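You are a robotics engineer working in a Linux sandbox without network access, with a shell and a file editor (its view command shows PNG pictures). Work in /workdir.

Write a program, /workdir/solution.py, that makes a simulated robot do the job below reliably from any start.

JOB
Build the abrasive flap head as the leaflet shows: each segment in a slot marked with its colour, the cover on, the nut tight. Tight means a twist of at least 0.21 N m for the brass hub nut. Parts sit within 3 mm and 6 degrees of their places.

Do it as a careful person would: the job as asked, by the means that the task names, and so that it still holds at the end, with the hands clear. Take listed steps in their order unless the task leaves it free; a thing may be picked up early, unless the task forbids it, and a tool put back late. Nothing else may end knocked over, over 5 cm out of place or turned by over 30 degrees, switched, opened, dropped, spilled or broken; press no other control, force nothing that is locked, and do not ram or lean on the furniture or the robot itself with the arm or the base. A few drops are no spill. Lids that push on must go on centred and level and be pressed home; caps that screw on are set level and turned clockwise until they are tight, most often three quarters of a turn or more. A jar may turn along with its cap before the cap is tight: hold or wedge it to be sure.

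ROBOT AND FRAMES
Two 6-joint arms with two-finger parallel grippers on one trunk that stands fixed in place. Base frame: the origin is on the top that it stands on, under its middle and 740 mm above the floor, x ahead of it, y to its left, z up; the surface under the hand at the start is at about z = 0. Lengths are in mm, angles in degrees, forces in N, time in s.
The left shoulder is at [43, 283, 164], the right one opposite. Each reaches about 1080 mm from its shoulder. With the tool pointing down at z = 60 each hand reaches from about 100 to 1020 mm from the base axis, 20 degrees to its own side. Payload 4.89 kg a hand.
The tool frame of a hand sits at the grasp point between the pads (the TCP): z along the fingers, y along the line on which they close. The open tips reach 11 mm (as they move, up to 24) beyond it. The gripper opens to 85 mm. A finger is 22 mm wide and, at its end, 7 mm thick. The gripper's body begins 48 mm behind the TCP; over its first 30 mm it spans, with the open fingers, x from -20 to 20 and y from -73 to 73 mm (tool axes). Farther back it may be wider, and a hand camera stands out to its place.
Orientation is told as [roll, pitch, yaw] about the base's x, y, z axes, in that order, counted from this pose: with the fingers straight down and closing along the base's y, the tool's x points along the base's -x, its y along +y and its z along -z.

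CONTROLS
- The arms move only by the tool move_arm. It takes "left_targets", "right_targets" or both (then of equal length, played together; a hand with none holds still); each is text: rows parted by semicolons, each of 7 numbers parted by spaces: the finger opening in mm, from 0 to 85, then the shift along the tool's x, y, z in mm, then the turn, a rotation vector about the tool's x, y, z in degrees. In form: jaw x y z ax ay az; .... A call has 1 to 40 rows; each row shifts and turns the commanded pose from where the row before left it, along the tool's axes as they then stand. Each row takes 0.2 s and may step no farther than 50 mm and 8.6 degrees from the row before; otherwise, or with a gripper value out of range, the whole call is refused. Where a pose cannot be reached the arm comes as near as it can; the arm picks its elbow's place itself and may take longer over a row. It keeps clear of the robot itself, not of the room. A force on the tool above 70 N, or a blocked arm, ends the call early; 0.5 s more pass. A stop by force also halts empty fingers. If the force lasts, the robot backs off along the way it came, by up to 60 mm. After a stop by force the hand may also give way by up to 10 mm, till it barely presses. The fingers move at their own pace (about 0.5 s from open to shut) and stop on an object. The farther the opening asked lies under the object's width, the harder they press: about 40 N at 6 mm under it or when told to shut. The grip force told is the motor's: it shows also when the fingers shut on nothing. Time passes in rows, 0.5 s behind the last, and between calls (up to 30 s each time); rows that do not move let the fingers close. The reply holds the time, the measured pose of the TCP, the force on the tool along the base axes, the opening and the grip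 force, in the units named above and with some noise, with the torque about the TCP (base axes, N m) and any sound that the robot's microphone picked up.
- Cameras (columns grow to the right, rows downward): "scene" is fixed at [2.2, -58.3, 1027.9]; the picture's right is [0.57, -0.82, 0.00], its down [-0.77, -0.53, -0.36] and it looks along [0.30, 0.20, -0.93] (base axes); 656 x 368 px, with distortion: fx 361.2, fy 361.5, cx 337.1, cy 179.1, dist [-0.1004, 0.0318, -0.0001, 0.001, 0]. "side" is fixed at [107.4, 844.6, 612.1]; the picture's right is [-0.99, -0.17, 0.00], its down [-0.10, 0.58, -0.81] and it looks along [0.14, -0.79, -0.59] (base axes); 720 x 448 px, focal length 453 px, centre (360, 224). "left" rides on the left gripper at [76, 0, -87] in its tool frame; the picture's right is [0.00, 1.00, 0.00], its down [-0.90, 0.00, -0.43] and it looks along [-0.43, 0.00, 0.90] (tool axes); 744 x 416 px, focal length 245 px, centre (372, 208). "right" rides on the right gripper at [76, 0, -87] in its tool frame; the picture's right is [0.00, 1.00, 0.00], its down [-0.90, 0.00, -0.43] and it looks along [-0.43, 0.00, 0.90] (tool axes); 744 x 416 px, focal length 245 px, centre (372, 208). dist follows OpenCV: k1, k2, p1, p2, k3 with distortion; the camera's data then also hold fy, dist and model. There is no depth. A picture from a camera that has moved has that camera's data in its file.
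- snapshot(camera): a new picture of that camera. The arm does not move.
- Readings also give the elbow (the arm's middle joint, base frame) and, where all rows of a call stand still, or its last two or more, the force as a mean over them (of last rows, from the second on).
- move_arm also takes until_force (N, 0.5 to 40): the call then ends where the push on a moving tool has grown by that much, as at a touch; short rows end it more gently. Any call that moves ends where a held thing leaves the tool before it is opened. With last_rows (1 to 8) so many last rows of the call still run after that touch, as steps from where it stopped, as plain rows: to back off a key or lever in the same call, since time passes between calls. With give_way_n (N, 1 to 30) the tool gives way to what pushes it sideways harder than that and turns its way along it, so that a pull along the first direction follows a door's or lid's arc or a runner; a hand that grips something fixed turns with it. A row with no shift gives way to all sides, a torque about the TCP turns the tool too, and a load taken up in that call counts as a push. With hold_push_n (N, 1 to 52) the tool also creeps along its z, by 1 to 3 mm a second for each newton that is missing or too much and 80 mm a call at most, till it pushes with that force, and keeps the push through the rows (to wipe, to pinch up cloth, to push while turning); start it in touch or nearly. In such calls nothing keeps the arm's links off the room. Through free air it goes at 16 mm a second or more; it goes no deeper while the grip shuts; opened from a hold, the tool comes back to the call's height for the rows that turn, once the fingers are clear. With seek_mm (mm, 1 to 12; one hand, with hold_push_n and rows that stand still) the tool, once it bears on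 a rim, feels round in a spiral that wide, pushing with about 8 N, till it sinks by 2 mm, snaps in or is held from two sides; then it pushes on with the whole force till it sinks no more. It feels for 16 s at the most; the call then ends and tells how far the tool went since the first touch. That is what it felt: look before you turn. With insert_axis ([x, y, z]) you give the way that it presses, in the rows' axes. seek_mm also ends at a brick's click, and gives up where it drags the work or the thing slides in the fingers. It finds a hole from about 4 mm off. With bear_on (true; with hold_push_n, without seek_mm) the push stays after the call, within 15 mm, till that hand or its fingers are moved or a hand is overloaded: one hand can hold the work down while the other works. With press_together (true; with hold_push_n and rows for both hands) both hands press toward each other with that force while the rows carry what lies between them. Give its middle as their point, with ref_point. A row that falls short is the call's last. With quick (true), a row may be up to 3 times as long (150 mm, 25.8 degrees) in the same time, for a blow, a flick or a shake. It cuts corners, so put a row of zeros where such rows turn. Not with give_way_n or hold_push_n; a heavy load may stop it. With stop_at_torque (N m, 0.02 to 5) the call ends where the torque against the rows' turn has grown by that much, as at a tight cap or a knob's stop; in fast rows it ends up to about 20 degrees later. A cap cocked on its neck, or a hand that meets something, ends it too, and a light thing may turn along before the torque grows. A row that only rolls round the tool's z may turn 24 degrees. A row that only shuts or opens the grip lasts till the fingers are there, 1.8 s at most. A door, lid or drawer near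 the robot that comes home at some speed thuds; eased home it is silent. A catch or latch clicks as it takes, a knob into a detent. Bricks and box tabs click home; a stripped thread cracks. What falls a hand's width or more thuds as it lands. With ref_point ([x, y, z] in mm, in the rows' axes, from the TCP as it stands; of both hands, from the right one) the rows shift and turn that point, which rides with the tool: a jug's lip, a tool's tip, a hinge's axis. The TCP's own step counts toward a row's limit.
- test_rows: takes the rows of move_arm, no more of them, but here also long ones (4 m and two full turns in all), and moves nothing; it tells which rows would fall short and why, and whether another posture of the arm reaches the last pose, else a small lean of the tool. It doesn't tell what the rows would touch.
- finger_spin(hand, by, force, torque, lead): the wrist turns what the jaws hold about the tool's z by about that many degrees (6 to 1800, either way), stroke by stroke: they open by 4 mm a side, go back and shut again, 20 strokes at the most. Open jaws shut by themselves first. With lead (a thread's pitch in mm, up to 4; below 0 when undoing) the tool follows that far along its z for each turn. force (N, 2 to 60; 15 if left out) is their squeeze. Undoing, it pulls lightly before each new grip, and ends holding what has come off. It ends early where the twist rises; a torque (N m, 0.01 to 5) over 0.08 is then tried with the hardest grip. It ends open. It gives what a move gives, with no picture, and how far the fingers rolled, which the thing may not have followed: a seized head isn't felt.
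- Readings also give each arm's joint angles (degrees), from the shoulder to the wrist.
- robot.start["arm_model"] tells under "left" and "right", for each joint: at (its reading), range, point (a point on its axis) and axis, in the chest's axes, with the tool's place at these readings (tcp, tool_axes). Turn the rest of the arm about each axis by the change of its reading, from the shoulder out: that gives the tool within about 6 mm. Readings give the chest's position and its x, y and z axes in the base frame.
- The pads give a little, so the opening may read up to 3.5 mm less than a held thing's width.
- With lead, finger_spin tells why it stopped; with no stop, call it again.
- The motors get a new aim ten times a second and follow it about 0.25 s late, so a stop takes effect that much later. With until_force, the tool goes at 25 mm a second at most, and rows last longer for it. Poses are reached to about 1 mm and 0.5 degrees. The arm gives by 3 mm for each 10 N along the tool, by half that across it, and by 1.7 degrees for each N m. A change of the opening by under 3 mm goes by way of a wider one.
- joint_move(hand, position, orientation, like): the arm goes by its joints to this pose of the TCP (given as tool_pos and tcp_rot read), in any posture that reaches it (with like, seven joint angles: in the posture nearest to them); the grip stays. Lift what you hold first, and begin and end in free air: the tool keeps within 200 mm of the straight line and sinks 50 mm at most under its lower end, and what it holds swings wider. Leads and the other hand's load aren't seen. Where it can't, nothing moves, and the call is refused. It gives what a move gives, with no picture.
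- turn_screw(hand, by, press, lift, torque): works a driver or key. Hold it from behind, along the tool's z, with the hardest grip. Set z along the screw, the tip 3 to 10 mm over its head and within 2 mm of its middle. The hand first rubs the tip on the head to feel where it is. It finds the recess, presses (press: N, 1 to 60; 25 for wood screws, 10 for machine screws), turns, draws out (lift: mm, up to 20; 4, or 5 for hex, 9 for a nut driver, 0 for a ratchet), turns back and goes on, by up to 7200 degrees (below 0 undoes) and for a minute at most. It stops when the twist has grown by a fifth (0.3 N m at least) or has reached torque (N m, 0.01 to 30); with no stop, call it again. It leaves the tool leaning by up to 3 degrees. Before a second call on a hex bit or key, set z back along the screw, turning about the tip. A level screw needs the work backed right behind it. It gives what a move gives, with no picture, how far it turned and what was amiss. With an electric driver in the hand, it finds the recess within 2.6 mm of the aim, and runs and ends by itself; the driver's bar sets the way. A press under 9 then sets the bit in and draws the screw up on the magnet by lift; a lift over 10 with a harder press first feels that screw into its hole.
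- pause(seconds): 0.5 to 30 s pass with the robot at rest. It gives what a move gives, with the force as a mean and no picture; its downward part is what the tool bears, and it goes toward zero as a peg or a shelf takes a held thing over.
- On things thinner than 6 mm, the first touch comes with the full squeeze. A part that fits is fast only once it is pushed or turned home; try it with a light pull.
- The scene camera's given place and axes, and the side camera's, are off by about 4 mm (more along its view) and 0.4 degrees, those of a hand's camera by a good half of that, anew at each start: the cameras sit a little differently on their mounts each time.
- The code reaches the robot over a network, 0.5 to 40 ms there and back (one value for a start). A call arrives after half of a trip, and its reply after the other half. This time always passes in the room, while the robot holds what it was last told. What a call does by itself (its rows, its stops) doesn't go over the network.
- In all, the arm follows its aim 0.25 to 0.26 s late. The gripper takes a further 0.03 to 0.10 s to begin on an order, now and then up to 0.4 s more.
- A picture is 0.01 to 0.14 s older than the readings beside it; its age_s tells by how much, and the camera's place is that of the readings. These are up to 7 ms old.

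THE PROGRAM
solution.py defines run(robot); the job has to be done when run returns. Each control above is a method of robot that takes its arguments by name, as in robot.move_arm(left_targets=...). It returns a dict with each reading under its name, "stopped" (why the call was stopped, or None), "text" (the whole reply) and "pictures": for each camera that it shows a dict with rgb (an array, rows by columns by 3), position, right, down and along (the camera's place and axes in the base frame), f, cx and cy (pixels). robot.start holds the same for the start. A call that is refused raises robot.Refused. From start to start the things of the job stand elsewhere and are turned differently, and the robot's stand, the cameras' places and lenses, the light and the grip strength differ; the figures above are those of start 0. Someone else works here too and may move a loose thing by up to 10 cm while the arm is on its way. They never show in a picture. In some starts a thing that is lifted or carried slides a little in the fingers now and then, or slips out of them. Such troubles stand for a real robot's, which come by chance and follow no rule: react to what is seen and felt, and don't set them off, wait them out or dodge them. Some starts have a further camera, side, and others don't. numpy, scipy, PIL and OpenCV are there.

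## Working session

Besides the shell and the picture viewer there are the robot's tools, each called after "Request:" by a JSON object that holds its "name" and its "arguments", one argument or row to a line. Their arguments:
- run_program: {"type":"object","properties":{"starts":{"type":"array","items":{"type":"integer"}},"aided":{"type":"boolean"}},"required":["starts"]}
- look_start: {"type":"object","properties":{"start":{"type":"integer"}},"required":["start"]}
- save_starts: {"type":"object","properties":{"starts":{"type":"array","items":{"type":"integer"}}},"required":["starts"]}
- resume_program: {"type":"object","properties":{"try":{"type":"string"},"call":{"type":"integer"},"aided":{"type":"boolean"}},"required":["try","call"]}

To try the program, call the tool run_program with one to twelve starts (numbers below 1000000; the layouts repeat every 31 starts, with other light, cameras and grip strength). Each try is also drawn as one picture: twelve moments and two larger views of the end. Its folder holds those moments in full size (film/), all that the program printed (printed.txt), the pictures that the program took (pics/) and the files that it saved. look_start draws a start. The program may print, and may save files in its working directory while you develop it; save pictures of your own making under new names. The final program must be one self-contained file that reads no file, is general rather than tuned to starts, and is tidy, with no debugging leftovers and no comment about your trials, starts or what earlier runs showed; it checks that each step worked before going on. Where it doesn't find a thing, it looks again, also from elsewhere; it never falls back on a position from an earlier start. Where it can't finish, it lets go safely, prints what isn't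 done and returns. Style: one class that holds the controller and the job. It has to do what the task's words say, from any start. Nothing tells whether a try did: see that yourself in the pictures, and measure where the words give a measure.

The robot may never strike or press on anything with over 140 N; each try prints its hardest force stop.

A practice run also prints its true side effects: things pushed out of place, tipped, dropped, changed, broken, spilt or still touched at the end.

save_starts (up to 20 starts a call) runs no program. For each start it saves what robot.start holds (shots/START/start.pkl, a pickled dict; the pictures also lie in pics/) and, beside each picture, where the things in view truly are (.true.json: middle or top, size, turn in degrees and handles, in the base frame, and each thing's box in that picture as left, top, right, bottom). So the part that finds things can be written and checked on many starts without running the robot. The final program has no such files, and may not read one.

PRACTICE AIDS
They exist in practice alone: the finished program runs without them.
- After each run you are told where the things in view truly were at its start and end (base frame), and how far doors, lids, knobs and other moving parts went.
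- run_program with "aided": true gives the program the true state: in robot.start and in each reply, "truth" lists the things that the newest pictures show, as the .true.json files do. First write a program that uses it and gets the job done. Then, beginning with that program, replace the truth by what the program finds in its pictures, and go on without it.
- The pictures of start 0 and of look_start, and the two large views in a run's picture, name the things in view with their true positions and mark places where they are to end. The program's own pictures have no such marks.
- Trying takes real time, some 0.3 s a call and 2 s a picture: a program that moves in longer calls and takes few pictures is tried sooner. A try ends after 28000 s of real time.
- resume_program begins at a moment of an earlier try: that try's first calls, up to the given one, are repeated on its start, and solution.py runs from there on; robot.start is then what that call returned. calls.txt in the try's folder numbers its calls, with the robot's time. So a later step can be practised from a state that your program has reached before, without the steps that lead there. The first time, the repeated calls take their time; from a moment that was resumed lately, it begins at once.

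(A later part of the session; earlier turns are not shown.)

```bash
cd /workdir && grep -v "^   pic" runs/014_start5/printed.txt | awk '!($2=="slot" && $5<0.25)' | cut -c1-170 | head -230
```

```text
31 calibrate left 4 0.80 True
51 calibrate right 4 0.82 True
63 measure red 0.95 True [259.57, 149.74, 19.5] -18 0
63 pick left red 12.40 30.40 12.05 [259.57, 149.74, 42.88] slant 0.00 [-1.0, -0.0, 0.0]
72 pre 0.97 [-0.17, 0.16, -0.0]
76 closed 11.90 27.10 [0.1, -0.6, -0.1] [0.26, 0.29, -0.42]
76 grip 0.90 [-0.42, -0.47, 0.15] [-0.16, 0.09, 0.11]
85 hub 0.80 [-0.01, -0.01] -0.16
85 grip 0.79 [-0.59, -0.83, 0.46] [-0.31, 0.16, 0.33]
90 entry [-0.74, 0.65] [0.56, 0.45]
94 lower 0 0 -0.10 [0.0, -0.6, 1.0] [0.02, 0.01, -0.02]
100 hub 0.80 [-0.21, -0.14] -0.04
100 hub 0.80 [0.43, 0.03] 0.13
100 slot 3 0.95 0.86 [0.44, 0.09, 0.34] [0.03, 0.18, -0.02]
103 measure red 0.92 True [303.64, -92.61, 19.5] -50 0
103 measure blue 0.87 True [394.96, -39.26, 19.5] 139 0
103 pick left red 12.40 30.40 9.68 [303.64, -92.61, 35.88] slant 0.00 [-1.0, 0.0, 0.0]
112 pre 0.97 [0.11, 0.01, -0.0]
116 closed 12.10 29.20 [-0.2, 0.0, -0.1] [0.21, -0.11, 0.08]
116 grip 0.91 [-0.15, 0.31, 0.39] [-0.31, 0.53, -0.01]
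124 hub 0.81 [-0.02, 0.13] -0.01
124 grip 0.38 [-0.16, 2.49, 1.03] [-1.3, 1.27, -1.27]
128 entry [-1.7, 1.09] [0.3, -0.21]
133 lower 0 0 -0.10 [0.3, -0.1, -0.6] [-0.05, -0.02, -0.02]
138 hub 0.81 [0.2, -0.77] -0.95
138 hub 0.79 [0.06, 0.02] 0.16
138 slot 0 0.89 0.87 [-0.55, 0.09, 0.19] [-0.01, 0.14, 0.94]
138 slot 3 0.98 0.86 [0.55, 0.29, 0.43] [-0.12, 0.13, -0.56]
143 measure red 0.95 True [308.13, 408.5, 19.5] 154 0
143 pick left red 12.40 30.40 11.74 [311.93, 406.63, 35.32] slant 15.00 [-0.97, 0.0, 0.26]
152 pre 0.96 [0.24, -0.31, 0.0]
157 closed 12.00 25.90 [0.0, 0.4, 0.6] [-0.2, -1.06, -0.65]
157 grip 0.91 [-0.22, -0.04, -0.11] [0.67, -0.33, -0.51]
168 hub 0.72 [0.43, -0.01] -0.15
168 grip 0.91 [-0.32, -0.24, 0.2] [-0.0, -0.45, -0.1]
172 entry [-1.12, 0.6] [-0.22, 0.1]
177 lower 0 0 0.00 [0.3, 1.4, 2.3] [0.07, 0.03, 0.0]
183 hub 0.79 [0.0, -0.12] 0.09
183 hub 0.77 [0.01, 0.12] -0.06
183 slot 0 0.81 0.91 [-0.39, -0.15, -0.44] [-0.12, 0.1, 0.4]
183 slot 3 0.96 0.88 [0.59, 0.14, 0.24] [0.11, 0.17, 0.11]
183 slot 6 0.98 0.81 [-0.7, 0.51, 0.01] [-0.05, 0.2, 0.04]
187 measure green 0.90 True [168.38, 42.53, 19.5] 84 0
187 pick left green 12.40 30.40 7.99 [168.38, 42.53, 35.88] slant 0.00 [-1.0, -0.0, -0.0]
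199 pre 0.97 [0.31, -0.16, 0.0]
203 closed 12.10 28.20 [0.1, -0.1, 0.5] [-1.63, 0.54, 0.78]
203 grip 0.83 [-0.3, -0.49, 0.58] [-0.07, 0.39, -0.05]
208 hub 0.84 [-0.15, -0.28] 0.15
208 grip 0.58 [-0.48, -0.79, 0.79] [0.81, 0.56, -1.16]
213 entry [-1.34, 1.62] [0.16, -0.28]
218 lower 0 0 0.30 [-0.5, 0.3, 0.3] [-0.04, -0.02, -0.02]
223 hub 0.81 [0.1, 0.1] -0.36
223 hub 0.81 [-0.28, -0.48] -0.03
223 slot 0 0.95 0.86 [-0.66, -0.1, 0.49] [0.08, 0.05, 0.41]
223 slot 1 0.90 0.76 [-0.65, -0.48, -0.16] [-0.02, 0.1, 0.5]
223 slot 3 0.98 0.87 [0.41, 0.29, 0.45] [-0.09, 0.03, -0.19]
223 slot 6 0.95 0.85 [-0.67, 0.61, -0.38] [0.09, -0.17, -0.16]
232 measure green 0.90 True [138.95, -118.01, 19.5] 11 0
232 pick right green 12.40 30.40 8.39 [138.95, -118.01, 35.88] slant 0.00 [-1.0, -0.0, -0.0]
237 pre 0.88 [-0.09, 0.12, -0.0]
241 closed 11.90 28.30 [0.0, -0.7, -0.5] [-2.55, 1.26, -0.32]
241 grip 0.42 [-0.04, 1.98, 0.58] [-0.38, 0.61, 0.35]
252 hub 0.83 [0.48, 0.02] 0.00
252 grip 0.64 [-0.04, 0.59, 0.19] [-0.03, -0.17, -0.15]
256 entry [2.04, 1.65] [-0.36, 0.15]
261 lower 0 0 0.10 [-0.5, -0.6, 1.5] [-0.05, 0.02, 0.0]
276 hub 0.76 [0.07, 0.53] 0.11
276 hub 0.71 [-0.2, -0.39] -0.29
276 slot 0 0.91 0.85 [-0.36, -0.29, -1.12] [-0.15, 0.02, 0.45]
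276 slot 1 0.88 0.78 [-0.64, -0.28, -1.19] [0.01, -0.2, 0.67]
276 slot 3 0.95 0.86 [0.47, 0.25, -0.1] [0.13, 0.14, 0.07]
276 slot 4 0.92 0.82 [-0.03, 0.4, -0.18] [0.05, 0.15, 1.24]
276 slot 6 0.92 0.86 [-0.72, 0.45, -0.03] [-0.01, 0.13, 0.07]
285 measure green 0.87 True [173.94, -286.41, 19.5] -32 0
285 pick left green 12.40 30.40 29.07 [180.85, -290.79, 40.69] slant 30.00 [0.87, -0.0, -0.5]
302 pre 0.74 [-0.46, 0.33, -0.0]
306 closed 11.90 31.00 [0.2, 0.6, -0.4] [1.49, -2.03, -1.11]
306 grip 0.56 [-2.43, -0.03, 1.1] [-0.67, -3.95, 0.23]
309 put down 18.14 [430.0, 365.0, 19.5] 0.00
320 down -0.01
326 measure green 0.86 True [430.98, 365.74, 19.5] 90 0
326 pick left green 50.00 68.00 7.64 [430.96, 356.54, 32.6] slant 0.00 [0.0, 1.0, -0.0]
335 pre 0.97 [-0.01, 0.14, -0.0]
339 closed 50.20 28.90 [-0.1, -0.2, 1.1] [-1.36, 0.87, 0.6]
339 grip 0.96 [0.35, -0.19, -1.17] [-0.79, -0.34, -0.63]
342 put down 14.26 [430.0, 365.0, 19.5] 0.00
353 down -0.30
358 measure green 0.81 True [431.25, 365.84, 19.5] -30 0
358 pick left green 50.00 68.00 7.55 [423.28, 370.44, 32.6] slant 0.00 [-0.0, -1.0, -0.0]
369 pre 0.98 [0.28, 0.28, 0.0]
374 closed 50.10 28.00 [0.3, -0.1, 1.3] [-1.47, -0.23, 0.1]
374 grip 0.94 [0.2, -0.17, -0.7] [0.75, 0.57, -0.2]
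376 put down 14.23 [430.0, 365.0, 19.5] 0.00
384 down -0.10
391 measure green 0.88 True [431.61, 366.35, 19.5] 1 0
391 pick left green 50.00 68.00 7.55 [422.41, 366.16, 32.6] slant 0.00 [0.0, 1.0, -0.0]
404 pre 0.96 [-0.24, -0.09, -0.0]
409 closed 50.00 27.20 [0.3, 0.9, -0.4] [1.24, 1.65, 1.8]
409 grip 0.75 [0.64, -0.15, -0.77] [-1.68, 0.47, -1.21]
411 put down 14.36 [430.0, 365.0, 19.5] 0.00
419 down 0.10
425 measure green 0.90 True [432.0, 366.31, 19.5] 29 0
425 pick left green 50.00 68.00 7.57 [423.97, 361.81, 32.6] slant 0.00 [-0.0, -1.0, 0.0]
436 pre 0.97 [0.06, 0.27, 0.0]
440 closed 49.90 27.60 [0.6, -0.2, 0.3] [0.57, -2.24, 0.3]
440 grip 0.97 [0.62, -0.09, -0.34] [0.17, 0.76, 0.29]
443 put down 14.27 [430.0, 365.0, 19.5] 0.00
453 down 0.21
458 measure green 0.93 True [431.41, 366.58, 19.5] -60 0
458 pick left green 50.00 68.00 7.67 [426.77, 374.52, 32.6] slant 0.00 [0.0, 1.0, 0.0]
469 pre 0.74 [0.04, -0.74, -0.0]
473 closed 50.10 28.10 [-0.1, 0.2, -0.3] [2.44, 0.06, 0.2]
473 grip 0.65 [1.24, 0.07, -1.3] [-1.99, 0.33, 0.62]
476 put down 14.27 [430.0, 365.0, 19.5] 0.00
487 down -0.20
493 measure blue 0.94 True [427.97, 204.41, 19.5] -115 0
493 measure nut 1.04 True [342.02, 262.14, -0.0] 0 0
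493 pick left blue 12.40 30.40 8.31 [427.97, 204.41, 35.88] slant 0.00 [-1.0, -0.0, 0.0]
500 pre 0.97 [0.15, -0.22, -0.0]
505 closed 12.30 29.20 [0.2, -0.2, -0.2] [1.18, 0.54, -0.92]
505 grip 0.33 [1.86, 1.03, -1.02] [-8.12, 2.26, -5.98]
513 hub 0.83 [-0.33, 0.0] -0.05
513 grip 0.25 [1.78, 0.3, -1.06] [-9.88, 1.82, -4.79]
518 entry [0.73, 0.77] [-0.57, -0.03]
522 lower 0 0 0.30 [-0.5, 0.3, 0.4] [0.02, 0.0, -0.02]
528 hub 0.73 [0.1, 0.24] 0.09
528 hub 0.76 [-0.03, -0.3] -0.12
528 slot 0 0.98 0.85 [-0.65, 0.2, 0.43] [-0.1, 0.13, 0.81]
528 slot 1 0.80 0.82 [-0.51, -0.32, 0.13] [-0.08, -0.01, 0.34]
528 slot 3 0.97 0.87 [0.68, 0.23, 0.02] [-0.01, -0.17, -0.2]
528 slot 4 0.95 0.82 [0.21, 0.63, -0.34] [0.1, -0.05, -0.39]
528 slot 6 0.81 0.88 [-0.85, 0.35, 0.31] [0.07, 0.11, 0.36]
528 slot 8 0.92 0.83 [0.35, 0.23, 0.07] [-0.05, 0.18, -0.25]
532 measure blue 0.87 True [394.61, -39.6, 19.5] 139 0
532 pick right blue 12.40 30.40 14.73 [394.61, -39.6, 42.88] slant 0.00 [-1.0, -0.0, 0.0]
544 pre 0.96 [-0.18, 0.1, 0.0]
548 closed 12.10 29.00 [-0.3, 0.4, 0.4] [-0.75, -5.02, -1.12]
548 grip 0.88 [-0.15, 0.49, -0.34] [0.04, -0.37, -0.23]
559 hub 0.75 [0.12, -0.13] 0.16
559 grip 0.20 [-0.09, 2.17, 0.04] [-3.58, -0.24, 3.25]
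564 entry [2.11, 3.75] [0.41, 0.15]
568 lower 0 0 -0.39 [-0.6, 0.1, 1.0] [0.05, -0.02, 0.0]
574 hub 0.73 [0.24, -0.02] -0.06
574 hub 0.73 [-0.19, -0.19] -0.09
574 slot 0 0.86 0.85 [-0.49, 0.07, -0.13] [-0.17, 0.08, 0.71]
574 slot 1 0.88 0.79 [-0.61, -0.3, -0.92] [-0.02, -0.19, 0.42]
574 slot 3 0.94 0.87 [0.49, 0.1, 0.22] [0.11, 0.15, 0.05]
574 slot 4 0.90 0.81 [-0.12, 0.31, 0.12] [0.09, 0.18, 0.84]
574 slot 5 0.95 0.80 [0.36, 0.06, -0.18] [0.03, 0.15, 0.53]
574 slot 6 0.91 0.85 [-0.95, 0.35, 0.39] [-0.03, 0.17, 0.05]
574 slot 8 0.96 0.85 [0.4, 0.5, 0.4] [-0.13, 0.16, -0.96]
580 measure blue 0.87 True [319.37, -303.09, 19.5] -153 0
580 pick right blue 12.40 30.40 11.51 [323.16, -301.19, 35.32] slant 15.00 [-0.97, 0.0, 0.26]
590 pre 0.96 [-0.17, -0.2, 0.0]
594 closed 11.90 31.00 [-1.0, -0.1, -0.4] [4.33, -1.57, -2.07]
594 grip 0.72 [-0.12, 0.21, -0.1] [1.69, -0.15, -1.15]
607 hub 0.71 [0.03, -0.48] 0.04
607 grip 0.26 [-0.5, 0.6, 0.74] [2.09, 0.89, -1.25]
612 entry [2.28, 4.3] [0.08, 0.3]
617 lower 0 0 -0.10 [0.2, -0.9, 0.3] [0.01, 0.01, -0.02]
622 hub 0.66 [-0.23, -0.16] -0.00
622 hub 0.72 [-0.16, 0.35] -0.07
622 slot 0 0.98 0.86 [-0.36, 0.3, -0.21] [0.17, 0.09, 0.81]
622 slot 1 0.80 0.75 [-0.19, -0.16, -1.11] [-0.01, 0.12, 0.06]
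622 slot 2 0.95 0.83 [0.42, 0.73, -0.52] [-0.02, 0.13, 0.65]
622 slot 3 0.91 0.85 [0.47, 4.4, 0.05] [-0.08, 0.1, 8.88]
622 slot 4 0.94 0.81 [-0.04, 0.47, -0.18] [-0.11, 0.19, -0.3]
622 slot 5 0.86 0.81 [0.22, 0.07, 0.02] [-0.11, 0.18, 0.11]
622 slot 6 0.97 0.86 [-0.77, 0.37, -0.89] [-0.05, -0.19, 0.1]
622 slot 8 0.98 0.86 [0.44, 0.18, 0.11] [0.09, 0.06, 0.52]
626 measure cover 1.14 True [402.2, -209.45, -0.0] 0 0
626 pick right cover 25.00 43.00 8.63 [402.2, -209.45, 28.95] slant 0.00 [0.87, 0.5, 0.0]
643 pre 0.92 [0.48, 0.3, 0.0]
647 closed 25.30 29.40 [-0.5, 0.2, 0.2] [5.6, -2.25, 0.45]
647 grip 0.79 [-0.11, 0.32, -0.88] [0.63, 0.37, 1.77]
658 hub 0.76 [-0.23, 0.17] -0.03
658 grip 0.47 [0.35, 0.55, -1.68] [-0.63, -1.17, 2.11]
661 entry [2.6, 3.59] [0.2, 0.49]
665 lower 0 0 -0.30 [0.2, -0.2, -0.2] [0.02, -0.03, -0.02]
671 hub 0.65 [-0.28, 0.04] -0.01
671 hub 0.49 [0.78, 0.03] 0.07
671 slot 0 0.95 0.85 [-0.27, 0.06, -0.26] [-0.06, 0.02, 0.91]
671 slot 1 0.80 0.84 [-0.4, -0.01, -0.41] [-0.03, 0.08, -0.17]
671 slot 2 0.78 0.86 [0.08, 1.01, -0.0] [-0.09, 0.13, 0.48]
671 slot 3 0.72 0.90 [0.86, 3.88, -1.36] [-0.13, -0.06, 9.61]
671 slot 4 0.73 0.87 [-0.1, 0.38, -0.77] [0.0, -0.16, -0.57]
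671 slot 5 0.82 0.87 [0.09, 0.17, -0.32] [0.12, 0.05, 0.9]
671 slot 6 0.66 0.87 [-0.75, 0.37, -0.1] [0.03, -0.04, 0.35]
671 slot 8 0.97 0.84 [0.65, 0.44, -0.55] [0.02, 0.05, -0.67]
671 cover 0.64 [0.05, 0.59, 50.87] 1.30
680 measure nut 1.03 True [342.13, 262.46, -0.0] 0 0
680 pick left nut 32.00 50.00 8.55 [342.13, 262.46, 25.26] slant 0.00 [-0.26, 0.97, -0.0]
687 pre 0.98 [0.04, -0.0, -0.0]
691 closed 31.90 28.80 [0.5, -0.3, -0.8] [1.51, 1.89, -1.24]
691 grip 0.73 [1.21, 0.09, -0.84] [-0.92, -1.57, 0.01]
698 hub 0.78 [0.18, 0.34] -0.23
698 grip 0.61 [1.37, 0.14, -0.69] [0.31, -2.07, 0.02]
701 entry [0.91, 1.85] [-0.29, 0.45]
704 lower 0 0 7.41 [0.2, -0.1, 0.4] [-0.08, 0.06, -0.02]
708 hub 0.75 [0.76, 0.09] 0.40
708 hub 0.66 [-0.2, 0.07] -0.03
708 slot 0 0.83 0.89 [-0.39, 0.42, 0.38] [-0.14, 0.11, 0.81]
708 slot 1 0.98 0.83 [-0.4, -0.35, -0.35] [-0.1, -0.09, 0.64]
708 slot 2 0.98 0.87 [0.34, 1.07, -0.26] [0.09, -0.17, 0.77]
708 slot 3 0.87 0.91 [0.59, 4.07, 0.54] [0.05, 0.14, 9.41]
708 slot 4 0.89 0.83 [-0.1, 0.23, 0.2] [0.12, 0.16, 0.32]
708 slot 5 0.83 0.76 [-0.03, -0.18, -0.12] [0.1, 0.03, 0.91]
708 slot 6 0.98 0.82 [-0.98, 0.47, 0.18] [-0.01, 0.23, 0.27]
708 slot 8 0.96 0.87 [0.4, 0.53, -0.04] [-0.1, 0.03, -0.67]
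                                                                                                                                                                          
```

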